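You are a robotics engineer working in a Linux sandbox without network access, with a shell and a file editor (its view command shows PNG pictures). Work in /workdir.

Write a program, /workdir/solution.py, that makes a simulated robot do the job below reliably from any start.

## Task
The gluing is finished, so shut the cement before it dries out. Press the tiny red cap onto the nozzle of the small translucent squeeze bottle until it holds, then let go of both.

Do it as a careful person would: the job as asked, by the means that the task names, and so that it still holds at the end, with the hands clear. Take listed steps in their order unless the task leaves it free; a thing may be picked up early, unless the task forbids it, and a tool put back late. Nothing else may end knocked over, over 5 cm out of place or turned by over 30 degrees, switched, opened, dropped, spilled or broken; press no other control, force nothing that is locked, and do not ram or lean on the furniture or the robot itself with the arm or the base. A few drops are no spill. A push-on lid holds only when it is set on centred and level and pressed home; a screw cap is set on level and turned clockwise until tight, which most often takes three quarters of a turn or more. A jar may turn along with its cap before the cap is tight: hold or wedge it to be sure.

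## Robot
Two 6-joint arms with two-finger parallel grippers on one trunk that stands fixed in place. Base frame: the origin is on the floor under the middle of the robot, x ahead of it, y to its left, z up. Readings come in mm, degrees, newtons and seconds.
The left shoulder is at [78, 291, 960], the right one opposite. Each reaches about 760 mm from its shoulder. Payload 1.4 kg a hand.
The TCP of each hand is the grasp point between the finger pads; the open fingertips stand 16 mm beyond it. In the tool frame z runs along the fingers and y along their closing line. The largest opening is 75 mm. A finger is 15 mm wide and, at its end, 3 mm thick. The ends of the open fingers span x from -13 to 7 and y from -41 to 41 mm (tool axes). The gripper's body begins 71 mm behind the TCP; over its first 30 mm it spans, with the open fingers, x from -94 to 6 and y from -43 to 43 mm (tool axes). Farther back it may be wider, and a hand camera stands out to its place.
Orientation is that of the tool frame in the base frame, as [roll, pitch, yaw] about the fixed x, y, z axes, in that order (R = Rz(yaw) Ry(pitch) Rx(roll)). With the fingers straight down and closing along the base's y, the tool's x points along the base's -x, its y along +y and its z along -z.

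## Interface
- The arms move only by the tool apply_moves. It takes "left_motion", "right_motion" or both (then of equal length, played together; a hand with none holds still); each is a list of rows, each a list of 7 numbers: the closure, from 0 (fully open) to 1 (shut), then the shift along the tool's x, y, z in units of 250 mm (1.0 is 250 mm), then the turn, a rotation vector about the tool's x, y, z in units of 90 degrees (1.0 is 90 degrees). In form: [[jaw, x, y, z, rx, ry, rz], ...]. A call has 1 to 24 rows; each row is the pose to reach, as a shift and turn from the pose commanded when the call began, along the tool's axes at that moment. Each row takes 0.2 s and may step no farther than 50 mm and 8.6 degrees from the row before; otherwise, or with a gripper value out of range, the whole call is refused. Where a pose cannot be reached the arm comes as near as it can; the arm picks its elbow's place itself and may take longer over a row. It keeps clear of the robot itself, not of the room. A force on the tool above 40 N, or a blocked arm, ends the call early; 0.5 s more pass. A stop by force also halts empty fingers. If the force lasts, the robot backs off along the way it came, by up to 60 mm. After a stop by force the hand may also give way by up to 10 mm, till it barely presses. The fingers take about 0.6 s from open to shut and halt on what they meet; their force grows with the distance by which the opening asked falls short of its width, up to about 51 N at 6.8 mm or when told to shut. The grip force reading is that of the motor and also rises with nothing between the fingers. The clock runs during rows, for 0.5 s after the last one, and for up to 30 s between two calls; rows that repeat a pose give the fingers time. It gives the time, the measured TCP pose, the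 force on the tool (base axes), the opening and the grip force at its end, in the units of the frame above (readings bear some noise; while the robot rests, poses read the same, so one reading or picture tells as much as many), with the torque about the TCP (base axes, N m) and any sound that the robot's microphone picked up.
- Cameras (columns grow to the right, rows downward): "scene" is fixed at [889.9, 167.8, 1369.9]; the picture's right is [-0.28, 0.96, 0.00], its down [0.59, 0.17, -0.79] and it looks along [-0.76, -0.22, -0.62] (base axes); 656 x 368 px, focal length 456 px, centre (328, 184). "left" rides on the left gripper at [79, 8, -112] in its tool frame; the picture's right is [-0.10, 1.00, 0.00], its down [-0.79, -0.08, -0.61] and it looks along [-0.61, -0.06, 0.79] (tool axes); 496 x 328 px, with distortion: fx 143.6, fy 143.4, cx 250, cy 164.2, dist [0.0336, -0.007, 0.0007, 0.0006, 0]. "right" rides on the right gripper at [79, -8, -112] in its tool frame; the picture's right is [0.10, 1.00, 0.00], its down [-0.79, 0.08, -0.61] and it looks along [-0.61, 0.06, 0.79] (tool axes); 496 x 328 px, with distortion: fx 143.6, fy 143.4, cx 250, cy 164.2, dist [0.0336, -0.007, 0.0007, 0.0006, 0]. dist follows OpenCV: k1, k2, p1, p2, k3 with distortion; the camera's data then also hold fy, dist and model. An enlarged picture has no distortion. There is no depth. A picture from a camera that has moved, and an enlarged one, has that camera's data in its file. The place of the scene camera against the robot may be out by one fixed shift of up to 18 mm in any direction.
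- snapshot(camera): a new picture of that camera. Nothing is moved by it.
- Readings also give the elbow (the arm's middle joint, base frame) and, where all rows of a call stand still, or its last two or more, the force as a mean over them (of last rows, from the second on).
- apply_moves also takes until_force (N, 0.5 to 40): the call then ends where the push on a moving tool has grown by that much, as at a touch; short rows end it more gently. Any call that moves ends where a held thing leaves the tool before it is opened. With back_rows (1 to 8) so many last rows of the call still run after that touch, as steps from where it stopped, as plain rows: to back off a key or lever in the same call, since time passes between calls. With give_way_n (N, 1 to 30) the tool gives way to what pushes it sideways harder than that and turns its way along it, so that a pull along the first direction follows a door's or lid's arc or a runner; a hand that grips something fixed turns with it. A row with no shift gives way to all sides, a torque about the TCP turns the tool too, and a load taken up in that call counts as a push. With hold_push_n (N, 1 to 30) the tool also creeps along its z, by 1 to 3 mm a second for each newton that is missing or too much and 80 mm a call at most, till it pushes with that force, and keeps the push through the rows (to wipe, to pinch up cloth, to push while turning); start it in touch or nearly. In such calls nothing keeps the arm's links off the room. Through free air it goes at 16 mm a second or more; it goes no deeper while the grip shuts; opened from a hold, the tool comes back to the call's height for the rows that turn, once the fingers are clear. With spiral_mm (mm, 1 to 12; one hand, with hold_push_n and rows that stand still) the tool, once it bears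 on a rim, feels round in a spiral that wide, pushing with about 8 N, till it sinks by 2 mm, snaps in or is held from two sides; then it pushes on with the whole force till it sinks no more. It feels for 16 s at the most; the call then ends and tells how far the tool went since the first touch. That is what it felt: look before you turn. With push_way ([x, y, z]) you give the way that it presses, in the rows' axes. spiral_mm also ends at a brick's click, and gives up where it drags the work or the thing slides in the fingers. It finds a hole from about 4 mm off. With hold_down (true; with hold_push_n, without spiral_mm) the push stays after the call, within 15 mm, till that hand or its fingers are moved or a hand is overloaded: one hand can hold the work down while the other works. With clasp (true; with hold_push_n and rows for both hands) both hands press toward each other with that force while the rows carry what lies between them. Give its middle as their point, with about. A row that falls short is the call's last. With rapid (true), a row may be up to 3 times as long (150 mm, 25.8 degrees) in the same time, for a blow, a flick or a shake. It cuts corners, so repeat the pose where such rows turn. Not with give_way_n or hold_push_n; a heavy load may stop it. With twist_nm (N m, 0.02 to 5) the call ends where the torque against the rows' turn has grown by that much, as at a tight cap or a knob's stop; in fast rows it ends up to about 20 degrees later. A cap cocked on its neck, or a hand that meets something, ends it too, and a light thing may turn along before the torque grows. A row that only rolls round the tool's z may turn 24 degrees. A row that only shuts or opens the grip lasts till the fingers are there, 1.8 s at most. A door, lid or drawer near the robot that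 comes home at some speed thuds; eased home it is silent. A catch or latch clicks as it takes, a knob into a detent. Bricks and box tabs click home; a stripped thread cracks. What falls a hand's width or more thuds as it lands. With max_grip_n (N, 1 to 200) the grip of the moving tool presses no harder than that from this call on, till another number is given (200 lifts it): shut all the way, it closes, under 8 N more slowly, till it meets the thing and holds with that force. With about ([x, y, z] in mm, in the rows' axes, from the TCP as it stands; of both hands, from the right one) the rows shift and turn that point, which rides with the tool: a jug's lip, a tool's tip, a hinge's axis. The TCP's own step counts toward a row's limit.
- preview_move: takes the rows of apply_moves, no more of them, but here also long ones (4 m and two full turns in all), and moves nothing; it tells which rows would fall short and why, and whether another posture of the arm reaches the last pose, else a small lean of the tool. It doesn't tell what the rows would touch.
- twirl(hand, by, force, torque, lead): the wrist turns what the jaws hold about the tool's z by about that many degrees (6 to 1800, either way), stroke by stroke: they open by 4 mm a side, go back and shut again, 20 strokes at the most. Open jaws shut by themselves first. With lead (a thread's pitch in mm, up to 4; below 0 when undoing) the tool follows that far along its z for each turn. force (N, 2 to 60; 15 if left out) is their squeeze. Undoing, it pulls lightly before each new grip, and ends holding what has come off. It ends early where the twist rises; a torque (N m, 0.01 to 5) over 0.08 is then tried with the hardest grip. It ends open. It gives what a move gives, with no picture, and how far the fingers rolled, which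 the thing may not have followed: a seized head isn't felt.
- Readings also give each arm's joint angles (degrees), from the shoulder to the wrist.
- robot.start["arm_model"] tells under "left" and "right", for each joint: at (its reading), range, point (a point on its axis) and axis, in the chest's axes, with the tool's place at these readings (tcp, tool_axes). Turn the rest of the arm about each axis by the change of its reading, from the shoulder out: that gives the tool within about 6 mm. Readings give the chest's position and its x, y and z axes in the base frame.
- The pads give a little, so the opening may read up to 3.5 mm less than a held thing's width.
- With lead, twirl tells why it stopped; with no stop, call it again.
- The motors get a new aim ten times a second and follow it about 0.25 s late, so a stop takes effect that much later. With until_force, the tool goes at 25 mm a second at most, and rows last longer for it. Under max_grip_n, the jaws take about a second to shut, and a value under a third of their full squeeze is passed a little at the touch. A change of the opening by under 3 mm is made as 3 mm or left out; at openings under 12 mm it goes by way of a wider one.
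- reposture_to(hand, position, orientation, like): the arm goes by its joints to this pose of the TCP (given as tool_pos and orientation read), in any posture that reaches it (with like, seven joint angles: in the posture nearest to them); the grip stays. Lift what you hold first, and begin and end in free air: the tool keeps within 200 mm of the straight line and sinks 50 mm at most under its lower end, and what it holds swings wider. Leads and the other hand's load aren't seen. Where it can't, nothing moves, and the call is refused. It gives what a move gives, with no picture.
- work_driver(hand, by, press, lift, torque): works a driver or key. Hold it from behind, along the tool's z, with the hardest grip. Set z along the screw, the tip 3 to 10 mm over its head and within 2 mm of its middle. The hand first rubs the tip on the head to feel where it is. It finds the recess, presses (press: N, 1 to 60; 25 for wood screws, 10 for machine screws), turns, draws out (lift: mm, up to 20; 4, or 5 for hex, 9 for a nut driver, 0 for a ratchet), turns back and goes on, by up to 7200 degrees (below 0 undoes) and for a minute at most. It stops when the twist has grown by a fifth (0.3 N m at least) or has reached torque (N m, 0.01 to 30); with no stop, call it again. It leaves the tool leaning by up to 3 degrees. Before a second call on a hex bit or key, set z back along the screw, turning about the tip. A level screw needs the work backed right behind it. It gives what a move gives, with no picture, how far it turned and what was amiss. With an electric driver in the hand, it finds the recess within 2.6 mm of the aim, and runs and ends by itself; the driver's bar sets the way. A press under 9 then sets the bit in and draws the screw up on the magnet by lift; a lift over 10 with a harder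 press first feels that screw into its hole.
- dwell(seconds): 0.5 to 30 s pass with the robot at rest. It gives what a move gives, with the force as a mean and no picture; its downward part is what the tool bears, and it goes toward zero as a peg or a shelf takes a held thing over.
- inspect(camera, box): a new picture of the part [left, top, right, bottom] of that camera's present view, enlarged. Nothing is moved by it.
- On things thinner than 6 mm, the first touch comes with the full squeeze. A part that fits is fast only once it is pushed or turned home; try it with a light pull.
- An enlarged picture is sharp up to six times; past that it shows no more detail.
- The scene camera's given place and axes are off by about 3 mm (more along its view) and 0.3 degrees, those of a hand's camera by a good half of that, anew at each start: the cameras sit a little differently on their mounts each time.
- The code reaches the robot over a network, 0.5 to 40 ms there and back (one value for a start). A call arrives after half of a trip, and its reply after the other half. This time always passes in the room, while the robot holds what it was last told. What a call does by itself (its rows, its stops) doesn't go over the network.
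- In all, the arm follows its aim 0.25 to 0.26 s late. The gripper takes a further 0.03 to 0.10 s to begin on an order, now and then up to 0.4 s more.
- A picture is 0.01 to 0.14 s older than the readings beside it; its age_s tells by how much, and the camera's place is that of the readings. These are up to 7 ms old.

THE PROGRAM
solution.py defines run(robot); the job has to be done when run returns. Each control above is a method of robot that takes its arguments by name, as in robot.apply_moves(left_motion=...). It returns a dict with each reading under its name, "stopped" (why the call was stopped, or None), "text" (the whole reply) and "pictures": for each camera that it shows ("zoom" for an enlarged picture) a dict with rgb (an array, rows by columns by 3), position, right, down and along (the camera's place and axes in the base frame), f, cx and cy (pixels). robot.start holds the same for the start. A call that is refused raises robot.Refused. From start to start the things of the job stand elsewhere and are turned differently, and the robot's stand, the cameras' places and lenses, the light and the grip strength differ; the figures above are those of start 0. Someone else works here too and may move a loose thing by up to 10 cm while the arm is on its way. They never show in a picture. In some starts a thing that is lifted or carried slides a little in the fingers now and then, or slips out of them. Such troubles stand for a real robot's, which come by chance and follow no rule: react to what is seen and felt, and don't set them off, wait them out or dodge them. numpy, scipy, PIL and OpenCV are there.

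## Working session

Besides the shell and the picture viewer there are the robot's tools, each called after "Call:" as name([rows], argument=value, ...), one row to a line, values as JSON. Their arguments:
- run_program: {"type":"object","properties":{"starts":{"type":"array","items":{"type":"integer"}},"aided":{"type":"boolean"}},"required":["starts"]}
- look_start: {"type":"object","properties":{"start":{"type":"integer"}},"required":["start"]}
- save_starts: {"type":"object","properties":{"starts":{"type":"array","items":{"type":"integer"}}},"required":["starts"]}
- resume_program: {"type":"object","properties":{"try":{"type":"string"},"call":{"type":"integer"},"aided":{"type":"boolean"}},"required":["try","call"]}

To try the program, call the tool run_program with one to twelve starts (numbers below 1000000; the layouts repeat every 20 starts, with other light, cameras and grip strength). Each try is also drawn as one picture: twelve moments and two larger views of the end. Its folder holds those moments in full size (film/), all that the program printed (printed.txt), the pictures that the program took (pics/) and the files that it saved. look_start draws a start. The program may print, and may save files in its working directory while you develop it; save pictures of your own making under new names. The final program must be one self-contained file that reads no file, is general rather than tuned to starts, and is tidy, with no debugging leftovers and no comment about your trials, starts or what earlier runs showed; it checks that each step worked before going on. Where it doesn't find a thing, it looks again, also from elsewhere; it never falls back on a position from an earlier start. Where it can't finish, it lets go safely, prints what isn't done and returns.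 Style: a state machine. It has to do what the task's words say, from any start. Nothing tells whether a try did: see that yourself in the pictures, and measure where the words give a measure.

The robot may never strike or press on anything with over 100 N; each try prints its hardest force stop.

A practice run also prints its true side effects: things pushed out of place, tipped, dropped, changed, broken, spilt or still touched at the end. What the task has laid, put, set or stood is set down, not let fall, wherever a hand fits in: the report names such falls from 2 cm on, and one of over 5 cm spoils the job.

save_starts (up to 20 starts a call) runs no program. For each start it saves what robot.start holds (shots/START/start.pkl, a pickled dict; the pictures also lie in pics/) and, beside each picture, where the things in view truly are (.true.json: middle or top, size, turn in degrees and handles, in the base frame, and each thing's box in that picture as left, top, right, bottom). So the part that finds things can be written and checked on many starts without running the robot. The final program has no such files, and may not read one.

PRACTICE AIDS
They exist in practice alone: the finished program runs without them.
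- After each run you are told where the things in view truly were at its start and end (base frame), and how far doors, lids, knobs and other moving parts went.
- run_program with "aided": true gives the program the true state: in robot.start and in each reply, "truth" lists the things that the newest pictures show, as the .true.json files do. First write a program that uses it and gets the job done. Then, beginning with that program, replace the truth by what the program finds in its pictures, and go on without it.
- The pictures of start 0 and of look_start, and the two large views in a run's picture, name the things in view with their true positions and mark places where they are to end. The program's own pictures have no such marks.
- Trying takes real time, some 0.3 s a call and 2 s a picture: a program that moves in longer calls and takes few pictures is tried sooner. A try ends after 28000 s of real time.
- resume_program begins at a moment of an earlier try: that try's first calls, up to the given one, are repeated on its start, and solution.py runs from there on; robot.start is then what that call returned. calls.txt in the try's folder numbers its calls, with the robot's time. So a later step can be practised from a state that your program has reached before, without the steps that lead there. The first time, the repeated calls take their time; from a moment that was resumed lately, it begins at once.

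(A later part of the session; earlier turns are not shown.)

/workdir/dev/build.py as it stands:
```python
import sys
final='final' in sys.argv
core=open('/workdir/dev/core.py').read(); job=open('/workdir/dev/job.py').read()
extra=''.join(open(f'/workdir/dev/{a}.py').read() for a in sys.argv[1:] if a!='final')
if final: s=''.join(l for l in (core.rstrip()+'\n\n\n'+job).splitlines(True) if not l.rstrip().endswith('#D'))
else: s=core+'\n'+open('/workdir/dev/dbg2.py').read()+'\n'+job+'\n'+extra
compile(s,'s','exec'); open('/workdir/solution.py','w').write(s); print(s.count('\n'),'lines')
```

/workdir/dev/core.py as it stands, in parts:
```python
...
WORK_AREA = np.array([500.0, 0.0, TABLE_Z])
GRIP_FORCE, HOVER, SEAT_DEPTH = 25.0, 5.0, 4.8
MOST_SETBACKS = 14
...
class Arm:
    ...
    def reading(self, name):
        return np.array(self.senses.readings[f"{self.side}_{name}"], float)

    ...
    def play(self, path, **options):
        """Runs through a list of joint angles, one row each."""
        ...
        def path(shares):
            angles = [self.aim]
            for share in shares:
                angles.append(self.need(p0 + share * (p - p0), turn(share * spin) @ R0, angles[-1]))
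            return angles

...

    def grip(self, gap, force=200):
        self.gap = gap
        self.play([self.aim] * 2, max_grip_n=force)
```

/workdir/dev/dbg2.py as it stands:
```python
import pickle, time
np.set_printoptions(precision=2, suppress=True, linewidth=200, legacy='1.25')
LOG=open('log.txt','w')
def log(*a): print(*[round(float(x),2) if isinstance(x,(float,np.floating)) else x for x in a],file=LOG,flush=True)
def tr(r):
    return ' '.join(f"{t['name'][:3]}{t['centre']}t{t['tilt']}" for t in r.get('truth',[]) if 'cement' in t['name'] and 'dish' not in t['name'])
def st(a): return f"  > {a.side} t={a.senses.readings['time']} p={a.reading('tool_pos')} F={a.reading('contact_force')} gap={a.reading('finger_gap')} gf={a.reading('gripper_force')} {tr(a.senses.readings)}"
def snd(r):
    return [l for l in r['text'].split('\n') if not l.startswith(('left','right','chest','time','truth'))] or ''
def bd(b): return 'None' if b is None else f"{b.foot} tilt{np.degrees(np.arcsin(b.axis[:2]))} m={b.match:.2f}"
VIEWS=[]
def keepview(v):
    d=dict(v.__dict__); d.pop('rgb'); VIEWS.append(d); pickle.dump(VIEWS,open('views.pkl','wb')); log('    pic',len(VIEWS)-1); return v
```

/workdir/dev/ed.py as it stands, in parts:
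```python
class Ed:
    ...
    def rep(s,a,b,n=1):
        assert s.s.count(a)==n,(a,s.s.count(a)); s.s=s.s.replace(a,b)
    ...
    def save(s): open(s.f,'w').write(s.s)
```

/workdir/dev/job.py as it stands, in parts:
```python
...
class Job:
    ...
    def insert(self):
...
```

```bash
cd /workdir && sed -n 330,640p dev/job.py
```

```text
            p, R_now = arm.pose()
            error = (grasp_point(cap, R_now) - p) @ np.c_[heading_vector(self.heading), R_now[:, 1], UP]
            log("grasp", error, arm.sags[-1])  #D
            if (abs(error) < np.array([1.8, 1.3, 0.9]) * (1 + 0.1 * attempt)).all():
                break
        else:
            raise Setback("the fingers don't come to rest round the cap")
        self.cap, self.held = None, cap.moved(-R_now.T @ p, R_now.T)
        self.patience = 0 if lying(cap) else 3
        arm.grip(0, GRIP_FORCE)
        arm.rise(p[2] + 25)
        if lying(cap):
            return self.put_down
        self.check_hold()
        return self.carry

    def holding(self):
        return self.held is not None and self.worker.reading("finger_gap") > 4

    def held_cap(self):
        return self.held.moved(*self.worker.pose())

    def check_hold(self, view=None):
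        """Measures how the cap sits in the fingers now, since it may have slid. Its pitch doesn't show from here."""
        if not self.holding():
            raise Setback("the cap isn't in the fingers")
        p, R = self.worker.pose()
        view = view or self.worker.camera.zoom(self.held_cap().middle, 45)
        spot = spot_cap(view, self.held_cap(), 7, flare)
        cap = fit_cap(view, spot, (6, 4, 3, 2, 2), shaded=True, roll_sd=0.07, pitch_sd=0.001, range_sd=0.3)
        held = cap.moved(-R.T @ p, R.T)
        log("hold", held.foot, held.foot - self.held.foot, angle_between(held.axis, self.held.axis), bd(cap))  #D
        if cap.match < 0.4:
            self.patience -= 1
            raise Setback("it is unclear how the cap sits in the fingers")
        self.held = held

    # Bringing it over the nozzle.

    def capping_pose(self, bottle, height, most_tilt):
        """The hand's pose that holds the cap so high over the nozzle, tilted only as far as that eases the reach."""
        mouth = bottle.top + height * bottle.axis
        R = hand_axes(self.worker.bearing(self.bottle.foot), self.lean)
        R = turn_between(R @ self.held.axis, bottle.axis) @ R
        options = []
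        for tilt in range(most_tilt + 1):
            leaning = turn(-R[:, 1] * np.radians(tilt)) @ R
            q = self.worker.reaches(mouth - leaning @ self.held.foot, leaning)
            if q is not None:
                options.append((strain(q) + 0.8 * tilt, mouth - leaning @ self.held.foot, leaning))
        if not options:
            self.patience = 0
            raise Setback("the cap can't be brought to the nozzle as it sits in the fingers")
        log("pose", angle_between(min(options, key=lambda o: o[0])[2] @ self.held.axis, bottle.axis), "lean", np.degrees(np.arccos(-min(options, key=lambda o: o[0])[2][2, 2])))  #D
        return min(options, key=lambda option: option[0])[1:]

    def sight_bottle(self, guess, within):
        self.seen = measure_bottle(self.worker.camera, guess, within)
        if self.seen is None:
            raise Setback("the bottle isn't where it was")

    def carry(self):
        arm = self.worker
        if self.patience <= 0:
            return self.put_down
        p, R = self.capping_pose(self.bottle, 25, 12)
        self.travel(arm, p + (TRAVEL_Z + 10 - p[2]) * (UP - 0.5 * heading_vector(arm.bearing(p))), R)
        self.check_hold()
        self.sight_bottle(self.bottle, 45)
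        arm.glide(*self.capping_pose(self.seen, 26, 12))
        self.sight_bottle(self.seen, 15)
        self.bottle = on_table(self.seen)
        return self.watch

    def viewpoints(self):
        """Joint angles from which the other hand's camera sees the nozzle from the side, the best first."""
        arm, sign = self.watcher, 1 if self.watcher.side == "left" else -1
        centres, radii = self.worker.balls(self.worker.aim)
        for elevation, stereo in ((23, 85), (23, 100), (23, 70), (17, 85), (30, 85), (17, 100), (17, 70), (23, 56),
                                  (30, 105), (30, 65), (17, 56)):
            azimuth = self.worker.bearing(self.bottle.foot) + 180 - sign * stereo
            eye = self.bottle.top + 215 * unit(heading_vector(azimuth) + np.tan(np.radians(elevation)) * UP)
            for askew, lean in ((38, 32), (38, 45), (28, 58), (50, 32), (-38, 32), (-38, 45)):
                R = hand_axes(azimuth + 180 + sign * askew, lean)
                q = arm.reaches(eye - R @ arm.camera.position, R)
                if q is None:
                    continue
                way = [arm.balls(step) for step in np.linspace(arm.aim, q, 16)]
                apart = min((np.linalg.norm(c[:, None] - centres, axis=-1) - r[:, None] - radii).min() for c, r in way)
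                room = min(room_from_bottle(self.bottle, *balls) for balls in way)
                log("viewpoint", elevation, stereo, askew, lean, apart, room, q)  #D
                if apart > 25 and room > 30:
                    log("VIEW", elevation, stereo, askew, lean, apart, room)  #D
                    yield q
                    break

    def watch(self):
        """Brings the other hand's camera to where the nozzle shows against a ground that isn't red."""
        self.watches += 1
        for q in itertools.islice(self.viewpoints(), (self.watches - 1) % 3, None):
            self.watcher.move(q)
            self.watched = measure_bottle(self.watcher.camera, self.bottle, 40)
            if self.watched:
                view = self.watcher.camera.last
                across = unit(np.cross(UP, self.watched.top - view.position))
                around = [self.watched.top + x * across + z * UP for x in range(-9, 10, 2) for z in range(-6, 15, 2)]
                if np.mean(sample(view.redness(), view.project(around)) > 0.45) < 0.03:
                    return self.align
            else:
                self.sight_bottle(self.seen, 15)
        raise Setback("the other hand gets no clear view of the nozzle")

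    def offset(self):
        """From the nozzle's tip to the cap's mouth, as the two hands' cameras see it together.

        The view from the side also tells the held cap's pitch."""
        views = [arm.camera.zoom(bottle.top - 3 * UP, 62)
                 for arm, bottle in ((self.worker, self.seen), (self.watcher, self.watched))]
        bottles, shown = zip(*(track_bottle(view, bottle, self.hover is None) if view else (None, 0)
                               for view, bottle in zip(views, (self.seen, self.watched))))
        if min(shown) < 0.28 or max(shown) < 0.48:
            raise Setback("the nozzle is lost from sight")
        self.seen, self.watched = bottles
        self.check_hold(views[0])
        to_watcher = turn_between(self.seen.axis, self.watched.axis)
        spot = spot_cap(views[1], self.held_cap().moved(-self.seen.top).moved(self.watched.top, to_watcher), 13, flare)
        from_side = fit_cap(views[1], spot, (5, 3, 2, 2), roll_sd=0.15, pitch_sd=0.001, range_sd=0.1, keep=flare)
        log("   side", spot.match, bd(from_side))  #D
        if from_side.match < 0.4:
            raise Setback("the cap doesn't show from the side")
        self.held.axis = self.worker.pose()[1].T @ to_watcher.T @ from_side.axis
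        rows, values = [], []
        for view, bottle, cap in zip(views, bottles, (self.held_cap(), from_side)):
            level = turn_between(bottle.axis, UP)
            sight = level @ unit(cap.foot - view.position)
            across = unit(np.cross(UP, sight))
            rows += [across, 0.3 * np.cross(sight, across)]
            values += list(rows[-2:] @ level @ (view.at_depth(view.project(cap.foot), bottle.top) - bottle.top))
        offset = np.linalg.lstsq(np.array(rows), np.array(values), rcond=None)[0]
        log("   offset", offset, "misfit", (np.array(rows) @ offset - values) / [1, .3, 1, .3])  #D
        return offset

    def levers(self):
        """How the cap's mouth moves (mm) for a degree of each joint."""
        p, R, points, axes = self.worker.chain(self.worker.angles())
        return np.radians(np.cross(axes, p + R @ self.held.foot - points))

    def align(self):
        """Brings the cap, upright, to where the shoulder joint alone will lower it onto the nozzle."""
        arm = self.worker
        p, R = self.capping_pose(self.seen, 13, 3)
        arm.settle(p, R)
        self.sight_bottle(self.seen, 15)
        for attempt in range(14):
            offset = self.offset()
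            slope = self.levers()[1] / self.levers()[1, 2] - UP
            inward = -0.5 * heading_vector(arm.bearing(p))
            error = (offset - inward - (offset[2] + 1) * slope)[:2]
            tilt = angle_between(self.held_cap().axis, self.seen.axis)
            log("align", offset, error, tilt, arm.sags[-1])  #D
            self.height = offset[2]
            if np.linalg.norm(error) < 0.8 + 0.06 * attempt and 2 < self.height < 8.5 and tilt < 4.5 + 0.1 * attempt:
                return self.insert
            mouth = self.held_cap().foot - offset + inward + (HOVER + 1) * slope + HOVER * UP
            upright = self.capping_pose(self.seen, HOVER, 3)[1]
            if tilt > 4 or angle_between(upright @ self.held.axis, R @ self.held.axis) > 2:
                R = upright
            arm.settle(mouth - R @ self.held.foot, R)
        raise Setback("the cap doesn't come to rest over the nozzle")

    # Pressing it on.

    def swing_shoulder(self, start, degrees):
        """Turns the shoulder joint alone, to so many degrees below the angles start."""
        goal = start + degrees * np.eye(6)[1]
        self.worker.play([*np.linspace(self.worker.aim, goal, 13)[1:], goal, goal])

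    def insert(self):
        arm = self.worker
        self.hover = arm.aim
        lag = arm.angles()[1] - arm.aim[1]
        self.swing_shoulder(self.hover, 1.2 + lag + (self.height + SEAT_DEPTH) / -self.levers()[1, 2])
        offset = self.offset()
        log("insert", offset)  #D
        if not self.senses.snap and (offset[2] > -2.5 or np.linalg.norm(offset[:2]) > 2):
            raise Setback("the cap didn't slide onto the nozzle")
        return self.press

    def press(self):
        """Presses and relaxes, harder each time, till the cap snaps. Each joint gives what a straight push takes."""
        arm, rest = self.worker, self.worker.aim
        per_newton = np.degrees(np.degrees(self.levers()) @ -UP / 1000 / STIFFNESS)
        start = arm.pose()[0]  #D
        for force in (7, 10, 13, 16):
            arm.play([rest + per_newton * force * share for share in eased(10) + [1] + eased(10)[::-1] + [0]])
            log("press", force, arm.pose()[0] - start)  #D
            if self.senses.snap:
                return self.release
        raise Setback("the cap didn't snap on")

    def withdraw(self):
        """Takes the cap off the nozzle again. If the bottle comes along, the cap holds after all."""
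        arm, down, hover, self.hover = self.worker, self.worker.aim, self.hover, None
        self.swing_shoulder(hover, -2.0)
        bottle = measure_bottle(self.watcher.camera, self.watched, 25)
        if bottle is None:
            raise Setback("the bottle isn't where it was")
        if bottle.top[2] > self.watched.top[2] + 5:
            self.senses.snap = True
            self.swing_shoulder(down, 0)
            return self.release
        self.watched = bottle
        return self.align if self.patience > 0 else self.put_down

    def release(self):
        """Opens the fingers and lifts them off the way they came."""
        arm, hover = self.worker, self.hover
        arm.grip(22 if hover is None and not self.senses.snap else 40)
        self.held = self.hover = None
        if hover is not None:
            arm.move(hover)
        arm.rise(TABLE_Z + BOTTLE_HEIGHT + 50)
        return self.verify

    def verify(self):
        """The job is done if the cap has snapped home and has stayed there with the fingers open."""
        looks = (self.watcher.camera, self.watched), (self.worker.camera, self.seen)
        self.done = self.senses.snap and any(guess and shows_capped(camera, guess) for camera, guess in looks)
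        return self.retire if self.done else self.survey

    def retire(self):
        self.park(self.watcher)
        self.park(self.worker)
        return None

    # Getting over a setback.

    def recover(self):
        """Goes on from wherever things are now."""
        self.patience -= 1
        if self.done:
            return self.retire
        if self.senses.snap or not self.holding():
            return self.release
        return self.survey if self.hover is None else self.withdraw

    def landings(self):
        """Hand poses that set the held cap on the table, with their costs.

        It lands mouth down if the hand can turn that far; else it is laid so that a better grasp can follow."""
        upright = np.degrees(np.arctan2(-self.held.axis[0], -self.held.axis[2]))
        lean = np.clip(upright, -32, 48)
        stands = abs(lean - upright) < 28
        for ahead, aside, swing in itertools.product((0, -50, -100), (0, -50, -100), range(-120, 121, 15)):
            spot = WORK_AREA + [ahead, aside, 0 if stands else LYING_HEIGHT]
            R = hand_axes(self.worker.bearing(spot) + swing, lean if stands else self.lean)
            crowding = max(110 - self.room_for(spot[None], 0), 0) ** 2 / 600
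            cost = abs(swing) / 30 if stands else abs(heading_of(R @ -self.held.axis)) / 10
            yield cost + crowding, spot - R @ self.held.foot, R

    def put_down(self):
        """Sets the cap on the table, to take it afresh."""
        arm = self.worker
        if not self.holding():
            raise Setback("the cap isn't in the fingers")
        for _, p, R in sorted(self.landings(), key=lambda landing: landing[0]):
            if (self.room_at(arm, p, R) or 0) > 20 and arm.reaches(p - 14 * UP, R) is not None:
                break
        else:
            raise Setback("there is no room to set the cap down")
        log("landing", p, heading_of(-R[:, 0]), "tilt", angle_between(R @ self.held.axis, UP))  #D
        self.park(self.watcher)
        self.travel(arm, above(arm, p), R)
        arm.glide(p + 25 * UP, R)
        arm.glide(p - 14 * UP, R, least_rows=16)
        arm.hold_still()
        arm.grip(40)
        self.held = None
        return self.survey

    def give_up(self):
        """Leaves the cap on the table or on the nozzle, whichever it is nearer to."""
        if self.holding() and self.hover is None:
            self.put_down()
        self.release()
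        return self.retire


def run(robot):
    job = Job(robot)
    state, setbacks = job.survey, 0
    while state and setbacks < MOST_SETBACKS + 3:
        log("STATE", state.__name__)  #D
        try:
            state = state()
        except (Setback, robot.Refused, ValueError) as setback:
            log("SETBACK", setback, __import__("traceback").format_exc() if isinstance(setback, ValueError) else "")  #D
            print(f"Setback in {state.__name__}: {setback}.")
            setbacks += 1
            state = job.recover if setbacks < MOST_SETBACKS else job.give_up
    print("The cap is pressed onto the bottle." if job.done else "Not done: the cap isn't pressed onto the bottle.")
```

```bash
cd /workdir && ls runs | tail -30; cat dev/lg.sh; cat dev/x8.py; for r in 040_start9 040_start132; do ls runs | grep "^040"; break; done
```

```text
037_start128
037_start129
037_start132
037_start139
038_start123
038_start128
038_start129
038_start133
038_start136
038_start143
038_start148
038_start149
039_start135
039_start136
039_start148
039_start155
039_start163
039_start168
039_start169
039_start188
040_start120
040_start121
040_start122
040_start124
040_start125
040_start132
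040_start149
040_start169
040_start189
040_start9
#!/bin/bash
# lg.sh RUN START [from-regex] [n]
f=$(ls -d /workdir/runs/$(printf %03d $((10#$1)))_start$2)/log.txt
sed -n "/${3:-STATE}/,\$p" $f | grep -v "pic [0-9]\|viewpoint" | sed 's/\.0\([],]\)/\1/g; s/  */ /g; s/\[ /[/g; s/ \]/]/g; s/, /,/g' | head -n ${4:-200} | cut -c1-190
_gp=grasp_point
def run(robot):
    global grasp_point
    job=Job(robot); job.survey(); job.plan()
    dz=1.3 if job.worker.side=='left' else -1.0
    grasp_point=lambda cap,R:_gp(cap,R)+dz*UP
    job.approach(); a=job.worker; n=0
    try:
        job.grasp(); g=a.reading('finger_gap'); h=job.held.foot; p,R=a.chain(a.aim)[:2]
        for n in range(1,9):
            a.glide(above(a,p),R); a.glide(p,R)
        job.check_hold(); print(a.side,'gap',g,a.reading('finger_gap'),h,job.held.foot-h,'kept')
    except Setback as e: print(a.side,'gap',g,h,'lost in cycle',n,e)
040_start120
040_start121
040_start122
040_start124
040_start125
040_start132
040_start149
040_start169
040_start189
040_start9
```

```bash
cd /workdir && for s in 9 132; do echo == $s; dev/lg.sh 40 $s "^grasp" 30 | grep "^ >\|hold\|grasp" | cut -c1-170; done; echo == 169; dev/lg.sh 39 169 "STATE grasp" 40 | grep "^ >\|hold\|grasp\|STATE\|SETB"| cut -c1-170; cat runs/039_start169/printed.txt; ls runs/039_start169
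```

```text
== 9
grasp [-2.83 6.31 -18.53] [0.27 1.88 -4.45]
 > left t=24.8 p=[598.4 -86.3 781.1] F=[1.7 -2.5 0.3] gap=22.3 gf=0.0 squ[613,101,791]t0 red[608,-85,756]t0 
grasp [-0.74 -0.29 0.88] [-1.5 1.2 -3.64]
 > left t=26.6 p=[597.6 -85.1 779.8] F=[-4.6 2.5 1.6] gap=6.8 gf=44.8 squ[613,101,791]t0 red[608,-85,756]t2 
 > left t=28.0 p=[593.4 -82.7 790.5] F=[-3.5 2.1 -1.] gap=6.8 gf=44.9 squ[613,101,791]t0 red[604,-81,766]t3 
hold [8.02 0.01 16.2] [-1.44 0.29 -0.87] 2.16 [598.85 -87.85 774.05] tilt[0.58 7.26] m=0.64
 > left t=30.6 p=[578.5 -71. 880.7] F=[5. -3.9 -1.1] gap=6.8 gf=44.7 squ[613,101,791]t0 red[589,-71,857]t2 
 > left t=33.2 p=[596.1 -83.9 810.8] F=[-6.2 5. 1.1] gap=6.8 gf=45.1 squ[613,101,791]t0 red[607,-83,788]t2 
 > left t=35.8 p=[576.5 -70.8 882.5] F=[5.7 -3.4 -1.8] gap=6.7 gf=43.8 squ[613,101,791]t0 red[587,-70,858]t1 
 > left t=38.3 p=[595.6 -83.9 811.] F=[-5.2 3.3 2.2] gap=6.7 gf=44.7 squ[613,101,791]t0 red[606,-83,788]t1 
 > left t=40.9 p=[577.7 -70.9 881.] F=[5.5 -4. -0.4] gap=6.7 gf=44.0 squ[613,101,791]t0 red[588,-71,857]t1 
 > left t=43.4 p=[596.2 -85.2 811.5] F=[-3.8 2.6 1.4] gap=6.7 gf=44.4 squ[613,101,791]t0 red[607,-84,788]t1 
 > left t=46.0 p=[577.6 -70.5 881.8] F=[5.8 -3.9 -0.7] gap=6.7 gf=43.4 squ[613,101,791]t0 red[588,-71,857]t1 
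 > left t=48.5 p=[595.8 -83.4 811.6] F=[-6.5 4.6 0.7] gap=6.7 gf=44.0 squ[613,101,791]t0 red[606,-83,788]t1 
 > left t=51.1 p=[577. -70.9 882.3] F=[6. -3.6 -0.6] gap=6.7 gf=44.4 squ[613,101,791]t0 red[588,-70,858]t1 
 > left t=53.6 p=[595.3 -83.4 809.4] F=[-7. 4.2 2.5] gap=6.7 gf=44.0 squ[613,101,791]t0 red[606,-83,786]t1 
 > left t=56.2 p=[577.2 -70.3 880.9] F=[5.3 -3.6 -1.8] gap=6.7 gf=43.8 squ[613,101,791]t0 red[588,-70,857]t1 
 > left t=58.7 p=[595.3 -84.8 810.7] F=[-2.5 1.6 0.6] gap=6.7 gf=44.0 squ[613,101,791]t0 red[607,-84,787]t1 
 > left t=61.3 p=[577.7 -71.5 881.7] F=[4.7 -4.3 -1.5] gap=6.7 gf=43.8 squ[613,101,791]t0 red[589,-71,857]t1 
 > left t=63.9 p=[594.7 -83.1 810.2] F=[-6.6 3.4 1.8] gap=6.7 gf=44.3 squ[613,101,791]t0 red[605,-83,787]t1 
 > left t=66.4 p=[577.4 -70.4 882.9] F=[4.8 -3.8 -0.8] gap=6.7 gf=43.5 squ[613,101,791]t0 red[588,-71,858]t1 
 > left t=68.8 p=[595.3 -84. 815.8] F=[0.4 -1.2 -0.2] gap=0.0 gf=0.1 squ[613,101,791]t0 ['heard: thud,thud','stopped in row 8 (left hand): the held thing left the tool; t
== 132
grasp [-0.99 -3.63 -15.49] [-0.4 -0.77 -2.75]
 > right t=23.8 p=[567. -124.9 764.3] F=[1.3 1.3 -0.6] gap=22.1 gf=0.0 squ[466,8,791]t0 red[573,-120,756]t0 
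grasp [2.72 -1.22 0.74] [0.78 -0.72 -1.63]
 > right t=26.4 p=[572.1 -124.6 764.1] F=[4.2 1.3 -1.] gap=22.1 gf=0.0 squ[466,8,791]t0 red[573,-120,756]t0 
grasp [-2.11 -0.34 1.06] [-1.88 -1.32 -1.25]
 > right t=28.2 p=[571.5 -124.3 763.1] F=[-2.1 -0.2 -0.3] gap=7.3 gf=41.5 squ[466,8,791]t0 red[572,-119,757]t2 
 > right t=29.6 p=[564.7 -126.5 776.5] F=[-0.8 0.8 -1.9] gap=7.3 gf=42.0 squ[466,8,791]t0 red[565,-122,769]t4 
hold [7.87 -0.14 14.13] [-0.55 0.08 -0.65] 3.19 [565.4 -125.59 760.36] tilt[1.89 0.85] m=0.78
 > right t=32.2 p=[540.8 -135.4 880.7] F=[3. 0.6 -1.8] gap=7.3 gf=41.9 squ[466,8,791]t0 red[541,-131,874]t3 
 > right t=34.8 p=[567.9 -125.7 793.4] F=[-5. -1.7 0.3] gap=7.3 gf=42.3 squ[466,8,791]t0 red[569,-121,787]t3 
 > right t=37.3 p=[540.8 -135.1 881.3] F=[1.2 1.1 -1.4] gap=7.3 gf=41.3 squ[466,8,791]t0 red[542,-131,874]t3 
 > right t=39.9 p=[566.9 -126. 791.7] F=[-4.9 -1.1 1.1] gap=6.9 gf=39.7 squ[466,8,791]t0 red[567,-122,784]t2 
 > right t=42.5 p=[542.4 -135. 883.2] F=[4.6 2.3 -0.6] gap=6.9 gf=39.9 squ[466,8,791]t0 red[543,-131,875]t2 
 > right t=45.0 p=[566.1 -126.2 792.8] F=[-5.4 -1.5 1.1] gap=6.9 gf=39.4 squ[466,8,791]t0 red[566,-122,785]t2 
 > right t=47.5 p=[541.5 -135.1 882.5] F=[2.3 0.7 -1.6] gap=6.9 gf=39.5 squ[466,8,791]t0 red[542,-131,874]t2 
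 > right t=49.7 p=[561. -128.1 807.1] F=[0.7 0.2 -0.7] gap=0.0 gf=0.1 squ[466,8,791]t0 ['heard: thud,thud,thud,thud','stopped in row 7 (right hand): the held thing left t
== 169
STATE grasp
 > left t=18.6 p=[592. -86.8 821.2] F=[-5.3 5.5 1.2] gap=22.3 gf=0.0 squ[613,101,791]t0 red[608,-85,756]t0 
 > left t=21.4 p=[596.9 -91.9 799.] F=[-4.7 3.3 0.6] gap=22.3 gf=0.1 squ[613,101,791]t0 red[608,-85,756]t0 
grasp [-2.57 6.14 -18.7] [-0.11 0.99 -4.44]
 > left t=24.4 p=[598.5 -86.2 780.9] F=[-2. 1.6 1.6] gap=22.3 gf=0.1 squ[613,101,791]t0 red[608,-85,756]t0 
grasp [0.01 0.42 -0.42] [-0.83 0.88 -4.99]
 > left t=26.4 p=[597.7 -86.4 779.2] F=[-0.5 1.1 1.1] gap=7.4 gf=25.5 squ[613,101,791]t0 red[608,-85,757]t3 
 > left t=27.8 p=[593.4 -83.2 790.2] F=[1.1 0.7 -3.1] gap=7.4 gf=25.1 squ[613,101,791]t0 red[603,-82,767]t3 
hold [6.86 0.15 16.21] [-2.07 -0.2 -1.48] 3.52 [599.67 -88.54 774.65] tilt[-3.96 3.13] m=0.66
STATE carry
 > left t=30.4 p=[595.8 -85.1 873.9] F=[-3.8 2.6 -0.5] gap=0.0 gf=40.9 squ[613,101,791]t0 red[737,-65,754]t96 ['heard: thud','stopped in row 8 (left hand): the held thing
SETBACK the left arm stopped short 
STATE recover
STATE release
 > left t=32.3 p=[596. -84.8 874.] F=[-0.6 0.4 0.4] gap=22.0 gf=0.0 squ[613,101,791]t0 red[737,-65,754]t96 
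 > left t=33.4 p=[595.4 -84.5 878.2] F=[-3.6 1.7 -1.2] gap=22.0 gf=0.0 squ[613,101,791]t0 red[737,-65,754]t96 
STATE verify
STATE survey
 > left t=34.5 p=[595.1 -84.8 885.] F=[-2.9 2.6 -1.2] gap=22.0 gf=0.1 squ[613,101,791]t0 red[737,-65,754]t96 
 > left t=37.8 p=[495.9 155.1 955.2] F=[5.1 -2. 0.3] gap=22.0 gf=0.0 squ[613,101,791]t0 red[737,-65,754]t96 
 > left t=41.2 p=[262.6 298.1 998.2] F=[2.9 -1. 1.2] gap=22.0 gf=0.0 squ[613,101,791]t0 
 > right t=45.5 p=[424.8 -125.7 911.7] F=[-1.7 -1.3 -0.4] gap=0.0 gf=40.2 squ[613,101,791]t0 
 > right t=48.4 p=[299.1 -69.7 907.8] F=[3.6 2.2 1.1] gap=0.0 gf=39.7 squ[613,101,791]t0 
Setback in carry: the left arm stopped short.
No grasp is left that would bring the cap to the nozzle.
Not done: the cap isn't pressed onto the bottle.
calls.txt
film
film.png
log.txt
pics
printed.txt
solution.py
views.pkl
```

```bash
cd /workdir && ls runs | grep "^030" | tr '\n' ' '; grep -n "max_grip\|\.grip(" runs/030_start*/solution.py | head -8 | cut -c1-200; for d in runs/030_start*; do echo $d $(grep -o "gap=[0-9.]* gf=[0-9.]*" $d/log.txt | awk -F'[= ]' '$2>3 && $2<9' | head -4 | tr '\n' '|'); done
```

```text
030_start19 030_start60 030_start61 030_start62 030_start63 030_start66 030_start67 030_start68 030_start71 030_start74 030_start76 030_start9 runs/030_start19/solution.py:563:        self.play([self.aim] * 2, max_grip_n=force)
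runs/030_start19/solution.py:812:        arm.grip(0, TOUCH_FORCE)
runs/030_start19/solution.py:813:        arm.grip(0, GRIP_FORCE)
runs/030_start19/solution.py:1015:        arm.grip(40)
runs/030_start19/solution.py:1048:                arm.grip(22)
runs/030_start19/solution.py:1070:        arm.grip(22)
runs/030_start19/solution.py:1077:        self.worker.grip(40)
runs/030_start60/solution.py:563:        self.play([self.aim] * 2, max_grip_n=force)
runs/030_start19 gap=7.5 gf=17.5|gap=7.2 gf=44.0|gap=7.2 gf=43.7|gap=7.2 gf=43.8|
runs/030_start60 gap=6.8 gf=35.5|gap=6.8 gf=36.2|gap=6.8 gf=36.2|gap=6.8 gf=36.3|
runs/030_start61 gap=6.8 gf=9.0|gap=6.5 gf=23.8|gap=6.5 gf=24.2|gap=6.5 gf=24.3|
runs/030_start62 gap=6.7 gf=31.0|gap=6.7 gf=30.7|gap=6.7 gf=29.9|gap=6.7 gf=29.4|
runs/030_start63 gap=6.9 gf=40.9|gap=6.9 gf=40.8|gap=6.9 gf=41.2|gap=6.9 gf=41.4|
runs/030_start66 gap=7.0 gf=30.1|gap=7.0 gf=30.5|gap=7.0 gf=30.5|gap=7.0 gf=30.3|
runs/030_start67 gap=7.0 gf=40.2|gap=7.0 gf=40.4|gap=7.0 gf=40.3|gap=6.6 gf=39.2|
runs/030_start68 gap=6.7 gf=29.5|gap=6.7 gf=29.3|gap=6.7 gf=29.3|gap=6.7 gf=29.5|
runs/030_start71 gap=6.5 gf=39.9|gap=6.5 gf=40.7|gap=6.5 gf=40.2|gap=6.5 gf=40.7|
runs/030_start74 gap=6.2 gf=32.5|gap=6.2 gf=31.6|gap=6.2 gf=32.0|gap=6.2 gf=32.0|
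runs/030_start76 gap=6.9 gf=34.5|gap=6.9 gf=34.7|gap=6.9 gf=35.0|gap=6.9 gf=35.2|
runs/030_start9 gap=7.1 gf=31.3|gap=7.1 gf=31.7|gap=7.1 gf=31.1|gap=6.8 gf=30.2|
```

```bash
cd /workdir && cat > dev/moved.py <<'E'
import glob,re,numpy as np
# does a thing's true place change before the first grasp? (aided runs)
for d in sorted(glob.glob('runs/0[23]*_start*')+glob.glob('runs/04*_start*')):
    try: L=open(d+'/log.txt').read()
    except: continue
    L=L.split('gf=4')[0] if False else L
    i=L.find('STATE carry'); 
    P={'squ':[], 'red':[]}
    for m in re.finditer(r'(squ|red)\[(-?\d+), (-?\d+), (-?\d+)\]',L[:i] if i>0 else L):
        P[m[1]].append([int(m[2]),int(m[3]),int(m[4])])
    for k,v in P.items():
        v=np.array(v)
        if len(v) and k=='red': v=v[v[:,2]<760]
        if len(v) and np.ptp(v[:,:2],axis=0).max()>12: print(d,k,v[0],v[-1])
E
python3 dev/moved.py
```

```text
(no output)
```

```bash
cd /workdir && cp dev/core.py dev/core_v5.py && cp dev/job.py dev/job_v5.py && cat dev/ed.py
python3 - <<'E'
import sys; sys.path.insert(0,'dev')
from ed import Ed
c=Ed('dev/core.py')
c.rep("GRIP_FORCE, HOVER, SEAT_DEPTH = 25.0, 5.0, 4.8","HOLD_GAP, HOVER, SEAT_DEPTH = 6.2, 5.0, 4.8")
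c.rep("""    def grip(self, gap, force=200):
        self.gap = gap
        self.play([self.aim] * 2, max_grip_n=force)""","""    def grip(self, gap):
        self.gap = gap
        self.play([self.aim] * 2)""")
c.save()
j=Ed('dev/job.py')
j.rep("arm.grip(0, GRIP_FORCE)","arm.grip(HOLD_GAP)")
j.rep("""self.held is not None and self.worker.reading("finger_gap") > 4""","""self.held is not None and self.worker.reading("finger_gap") > 4 and self.worker.reading("gripper_force") > 1""")
j.rep("""        arm, rest = self.worker, self.worker.aim
        per_newton""","""        arm, rest = self.worker, self.worker.aim
        arm.grip(0)
        per_newton""")
j.save()
E
python3 dev/build.py
```

```text
class Ed:
    def __init__(s,f): s.f=f; s.s=open(f).read()
    def rep(s,a,b,n=1):
        assert s.s.count(a)==n,(a,s.s.count(a)); s.s=s.s.replace(a,b)
    def between(s,a,b,new):
        i=s.s.index(a); j=s.s.index(b,i); s.s=s.s[:i]+new+s.s[j:]
    def save(s): open(s.f,'w').write(s.s)
1254 lines
```

Call:
run_program(starts=[220,221,222,229,232,249,252,269,272,289,292,242], aided=true)

```text
start 220: the program ran to its end; ended at 127 s after 79 calls; force stops 0; side effects: none; picture: runs/041_start220/film.png
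truly, at the start (base frame, mm): squeeze bottle of plastic cement middle [337.0, 43.0, 791.0], turned 175.0 degrees; square yellow-rimmed tray middle [469.0, 346.0, 760.0], turned -42.0 degrees; red cap of the cement bottle middle [573.0, -49.0, 756.0], turned -45.0 degrees
truly, at the end (base frame, mm): squeeze bottle of plastic cement middle [338.0, 44.0, 791.0], turned 175.0 degrees; red cap of the cement bottle middle [338.0, 44.0, 834.0], turned -25.0 degrees; square yellow-rimmed tray middle [469.0, 346.0, 760.0], turned -42.0 degrees
Setback in align: the right arm stopped short.
The cap is pressed onto the bottle.

start 221: the program ran to its end; ended at 90 s after 61 calls; force stops 0; side effects: none; picture: runs/041_start221/film.png
truly, at the start (base frame, mm): squeeze bottle of plastic cement middle [409.0, -22.0, 791.0], turned 127.0 degrees; square yellow-rimmed tray middle [469.0, 346.0, 760.0], turned -42.0 degrees; red cap of the cement bottle middle [573.0, -49.0, 756.0], turned -45.0 degrees
truly, at the end (base frame, mm): squeeze bottle of plastic cement middle [410.0, -21.0, 791.0], turned 127.0 degrees; square yellow-rimmed tray middle [469.0, 346.0, 760.0], turned -42.0 degrees; red cap of the cement bottle middle [410.0, -21.0, 834.0], turned -33.0 degrees
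The cap is pressed onto the bottle.

start 222: the program ran to its end; ended at 91 s after 58 calls; force stops 0; side effects: none; picture: runs/041_start222/film.png
truly, at the start (base frame, mm): squeeze bottle of plastic cement middle [475.0, 2.0, 791.0], turned -86.0 degrees; square yellow-rimmed tray middle [469.0, 346.0, 760.0], turned -42.0 degrees; red cap of the cement bottle middle [573.0, -49.0, 756.0], turned -45.0 degrees
truly, at the end (base frame, mm): squeeze bottle of plastic cement middle [476.0, 2.0, 791.0], turned -86.0 degrees; square yellow-rimmed tray middle [469.0, 346.0, 760.0], turned -42.0 degrees; red cap of the cement bottle middle [476.0, 2.0, 834.0], turned -34.0 degrees
truly, parts that move: thumb key of the lighter slides from 0 (shut) to 5 (open) mm: -0 at the start, -0 to -0 on the way, -0 at the end
The cap is pressed onto the bottle.

start 229: the program ran to its end; ended at 105 s after 65 calls; force stops 0; side effects: none; picture: runs/041_start229/film.png
truly, at the start (base frame, mm): squeeze bottle of plastic cement middle [613.0, 101.0, 791.0], turned 117.0 degrees; square yellow-rimmed tray middle [504.0, 310.0, 760.0], turned -42.0 degrees; red cap of the cement bottle middle [608.0, -85.0, 756.0], turned -45.0 degrees
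truly, at the end (base frame, mm): squeeze bottle of plastic cement middle [614.0, 100.0, 791.0], turned 117.0 degrees; square yellow-rimmed tray middle [504.0, 310.0, 760.0], turned -42.0 degrees; red cap of the cement bottle middle [614.0, 100.0, 834.0], turned -31.0 degrees; sponge middle [375.0, 658.0, 769.0]
The cap is pressed onto the bottle.

start 232: the program ran to its end; ended at 80 s after 57 calls; force stops 0; side effects: none; picture: runs/041_start232/film.png
truly, at the start (base frame, mm): squeeze bottle of plastic cement middle [466.0, 8.0, 791.0], turned 62.0 degrees; square yellow-rimmed tray middle [469.0, 275.0, 760.0], turned -42.0 degrees
truly, at the end (base frame, mm): squeeze bottle of plastic cement middle [466.0, 8.0, 791.0], turned 62.0 degrees; square yellow-rimmed tray middle [469.0, 275.0, 760.0], turned -42.0 degrees; red cap of the cement bottle middle [466.0, 8.0, 834.0], turned -26.0 degrees; sponge middle [339.0, 622.0, 769.0]; mobile phone middle [612.0, 429.0, 754.0], turned 23.0 degrees
truly, parts that move: thumb key of the lighter slides from 0 (shut) to 5 (open) mm: -0 at the start, -0 to -0 on the way, -0 at the end
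The cap is pressed onto the bottle.

start 249: the program ran to its end; ended at 92 s after 56 calls; force stops 0; side effects: none; picture: runs/041_start249/film.png
truly, at the start (base frame, mm): squeeze bottle of plastic cement middle [613.0, 101.0, 791.0], turned 117.0 degrees; red cap of the cement bottle middle [608.0, -85.0, 756.0], turned -45.0 degrees; square yellow-rimmed tray middle [504.0, 310.0, 760.0], turned -42.0 degrees
truly, at the end (base frame, mm): squeeze bottle of plastic cement middle [613.0, 101.0, 791.0], turned 117.0 degrees; square yellow-rimmed tray middle [504.0, 310.0, 760.0], turned -42.0 degrees; red cap of the cement bottle middle [613.0, 101.0, 834.0], turned -33.0 degrees; sponge middle [375.0, 658.0, 769.0]
The cap is pressed onto the bottle.

start 252: the program ran to its end; ended at 86 s after 60 calls; force stops 0; side effects: none; picture: runs/041_start252/film.png
truly, at the start (base frame, mm): squeeze bottle of plastic cement middle [466.0, 8.0, 791.0], turned 62.0 degrees; square yellow-rimmed tray middle [469.0, 275.0, 760.0], turned -42.0 degrees; red cap of the cement bottle middle [573.0, -120.0, 756.0], turned -45.0 degrees
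truly, at the end (base frame, mm): squeeze bottle of plastic cement middle [466.0, 8.0, 791.0], turned 62.0 degrees; square yellow-rimmed tray middle [469.0, 275.0, 760.0], turned -42.0 degrees; red cap of the cement bottle middle [466.0, 8.0, 834.0], turned -29.0 degrees; sponge middle [339.0, 622.0, 769.0]; mobile phone middle [612.0, 429.0, 754.0], turned 23.0 degrees
The cap is pressed onto the bottle.

start 269: the program ran to its end; ended at 93 s after 54 calls; force stops 0; side effects: none; picture: runs/041_start269/film.png
truly, at the start (base frame, mm): squeeze bottle of plastic cement middle [613.0, 101.0, 791.0], turned 117.0 degrees; square yellow-rimmed tray middle [504.0, 310.0, 760.0], turned -42.0 degrees; red cap of the cement bottle middle [608.0, -85.0, 756.0], turned -45.0 degrees
truly, at the end (base frame, mm): squeeze bottle of plastic cement middle [614.0, 101.0, 791.0], turned 117.0 degrees; square yellow-rimmed tray middle [504.0, 310.0, 760.0], turned -42.0 degrees; red cap of the cement bottle middle [614.0, 101.0, 834.0], turned -34.0 degrees; sponge middle [375.0, 658.0, 769.0]
The cap is pressed onto the bottle.

start 272: the program ran to its end; ended at 79 s after 52 calls; force stops 0; side effects: none; picture: runs/041_start272/film.png
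truly, at the start (base frame, mm): squeeze bottle of plastic cement middle [466.0, 8.0, 791.0], turned 62.0 degrees; square yellow-rimmed tray middle [469.0, 275.0, 760.0], turned -42.0 degrees
truly, at the end (base frame, mm): squeeze bottle of plastic cement middle [466.0, 8.0, 791.0], turned 61.0 degrees; square yellow-rimmed tray middle [469.0, 275.0, 760.0], turned -42.0 degrees; red cap of the cement bottle middle [466.0, 8.0, 834.0], turned -25.0 degrees; sponge middle [339.0, 622.0, 769.0]; mobile phone middle [612.0, 429.0, 754.0], turned 23.0 degrees
The cap is pressed onto the bottle.

start 289: the program ran to its end; ended at 100 s after 60 calls; force stops 0; side effects: none; picture: runs/041_start289/film.png
truly, at the start (base frame, mm): squeeze bottle of plastic cement middle [613.0, 101.0, 791.0], turned 117.0 degrees; square yellow-rimmed tray middle [504.0, 310.0, 760.0], turned -42.0 degrees
truly, at the end (base frame, mm): squeeze bottle of plastic cement middle [613.0, 101.0, 791.0], turned 117.0 degrees; square yellow-rimmed tray middle [504.0, 310.0, 760.0], turned -42.0 degrees; red cap of the cement bottle middle [613.0, 101.0, 834.0], turned -36.0 degrees; sponge middle [375.0, 658.0, 769.0]
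The cap is pressed onto the bottle.

start 292: the program ran to its end; ended at 92 s after 60 calls; force stops 0; side effects: none; picture: runs/041_start292/film.png
truly, at the start (base frame, mm): squeeze bottle of plastic cement middle [466.0, 8.0, 791.0], turned 62.0 degrees; square yellow-rimmed tray middle [469.0, 275.0, 760.0], turned -42.0 degrees
truly, at the end (base frame, mm): squeeze bottle of plastic cement middle [466.0, 9.0, 791.0], turned 62.0 degrees; square yellow-rimmed tray middle [469.0, 275.0, 760.0], turned -42.0 degrees; red cap of the cement bottle middle [466.0, 9.0, 834.0], turned -30.0 degrees; sponge middle [339.0, 622.0, 769.0]; mobile phone middle [612.0, 429.0, 754.0], turned 23.0 degrees
The cap is pressed onto the bottle.

start 242: the program ran to its end; ended at 146 s after 99 calls; force stops 0; side effects: glue cap tipped; glue cap is still touched; picture: runs/041_start242/film.png
truly, at the start (base frame, mm): squeeze bottle of plastic cement middle [475.0, 2.0, 791.0], turned -86.0 degrees; square yellow-rimmed tray middle [469.0, 346.0, 760.0], turned -42.0 degrees; red cap of the cement bottle middle [573.0, -49.0, 756.0], turned -45.0 degrees
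truly, at the end (base frame, mm): squeeze bottle of plastic cement middle [475.0, 2.0, 791.0], turned -86.0 degrees; red cap of the cement bottle middle [439.0, -84.0, 780.0], turned -137.0 degrees; small moulding middle [644.0, 150.0, 752.0], turned -45.0 degrees; square yellow-rimmed tray middle [469.0, 346.0, 760.0], turned -42.0 degrees; small moulding middle [666.0, 147.0, 752.0], turned 5.0 degrees; clear cement dish middle [762.0, 66.0, 753.0], turned -45.0 degrees
Setback in carry: the right arm stopped short.
Setback in approach: the cap isn't where it was.
Setback in approach: the cap isn't where it was.
Setback in approach: the cap isn't where it was.
Setback in put_down: a pose is out of the right arm's reach.
Setback in survey: a pose is out of the right arm's reach.
Setback in survey: a pose is out of the right arm's reach.
Setback in survey: a pose is out of the right arm's reach.
Setback in survey: a pose is out of the right arm's reach.
Setback in survey: a pose is out of the right arm's reach.
Setback in survey: a pose is out of the right arm's reach.
Setback in survey: a pose is out of the right arm's reach.
Setback in survey: a pose is out of the right arm's reach.
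Setback in survey: a pose is out of the right arm's reach.
Setback in give_up: a pose is out of the right arm's reach.
Setback in give_up: a pose is out of the right arm's reach.
Setback in give_up: a pose is out of the right arm's reach.
Not done: the cap isn't pressed onto the bottle.
```

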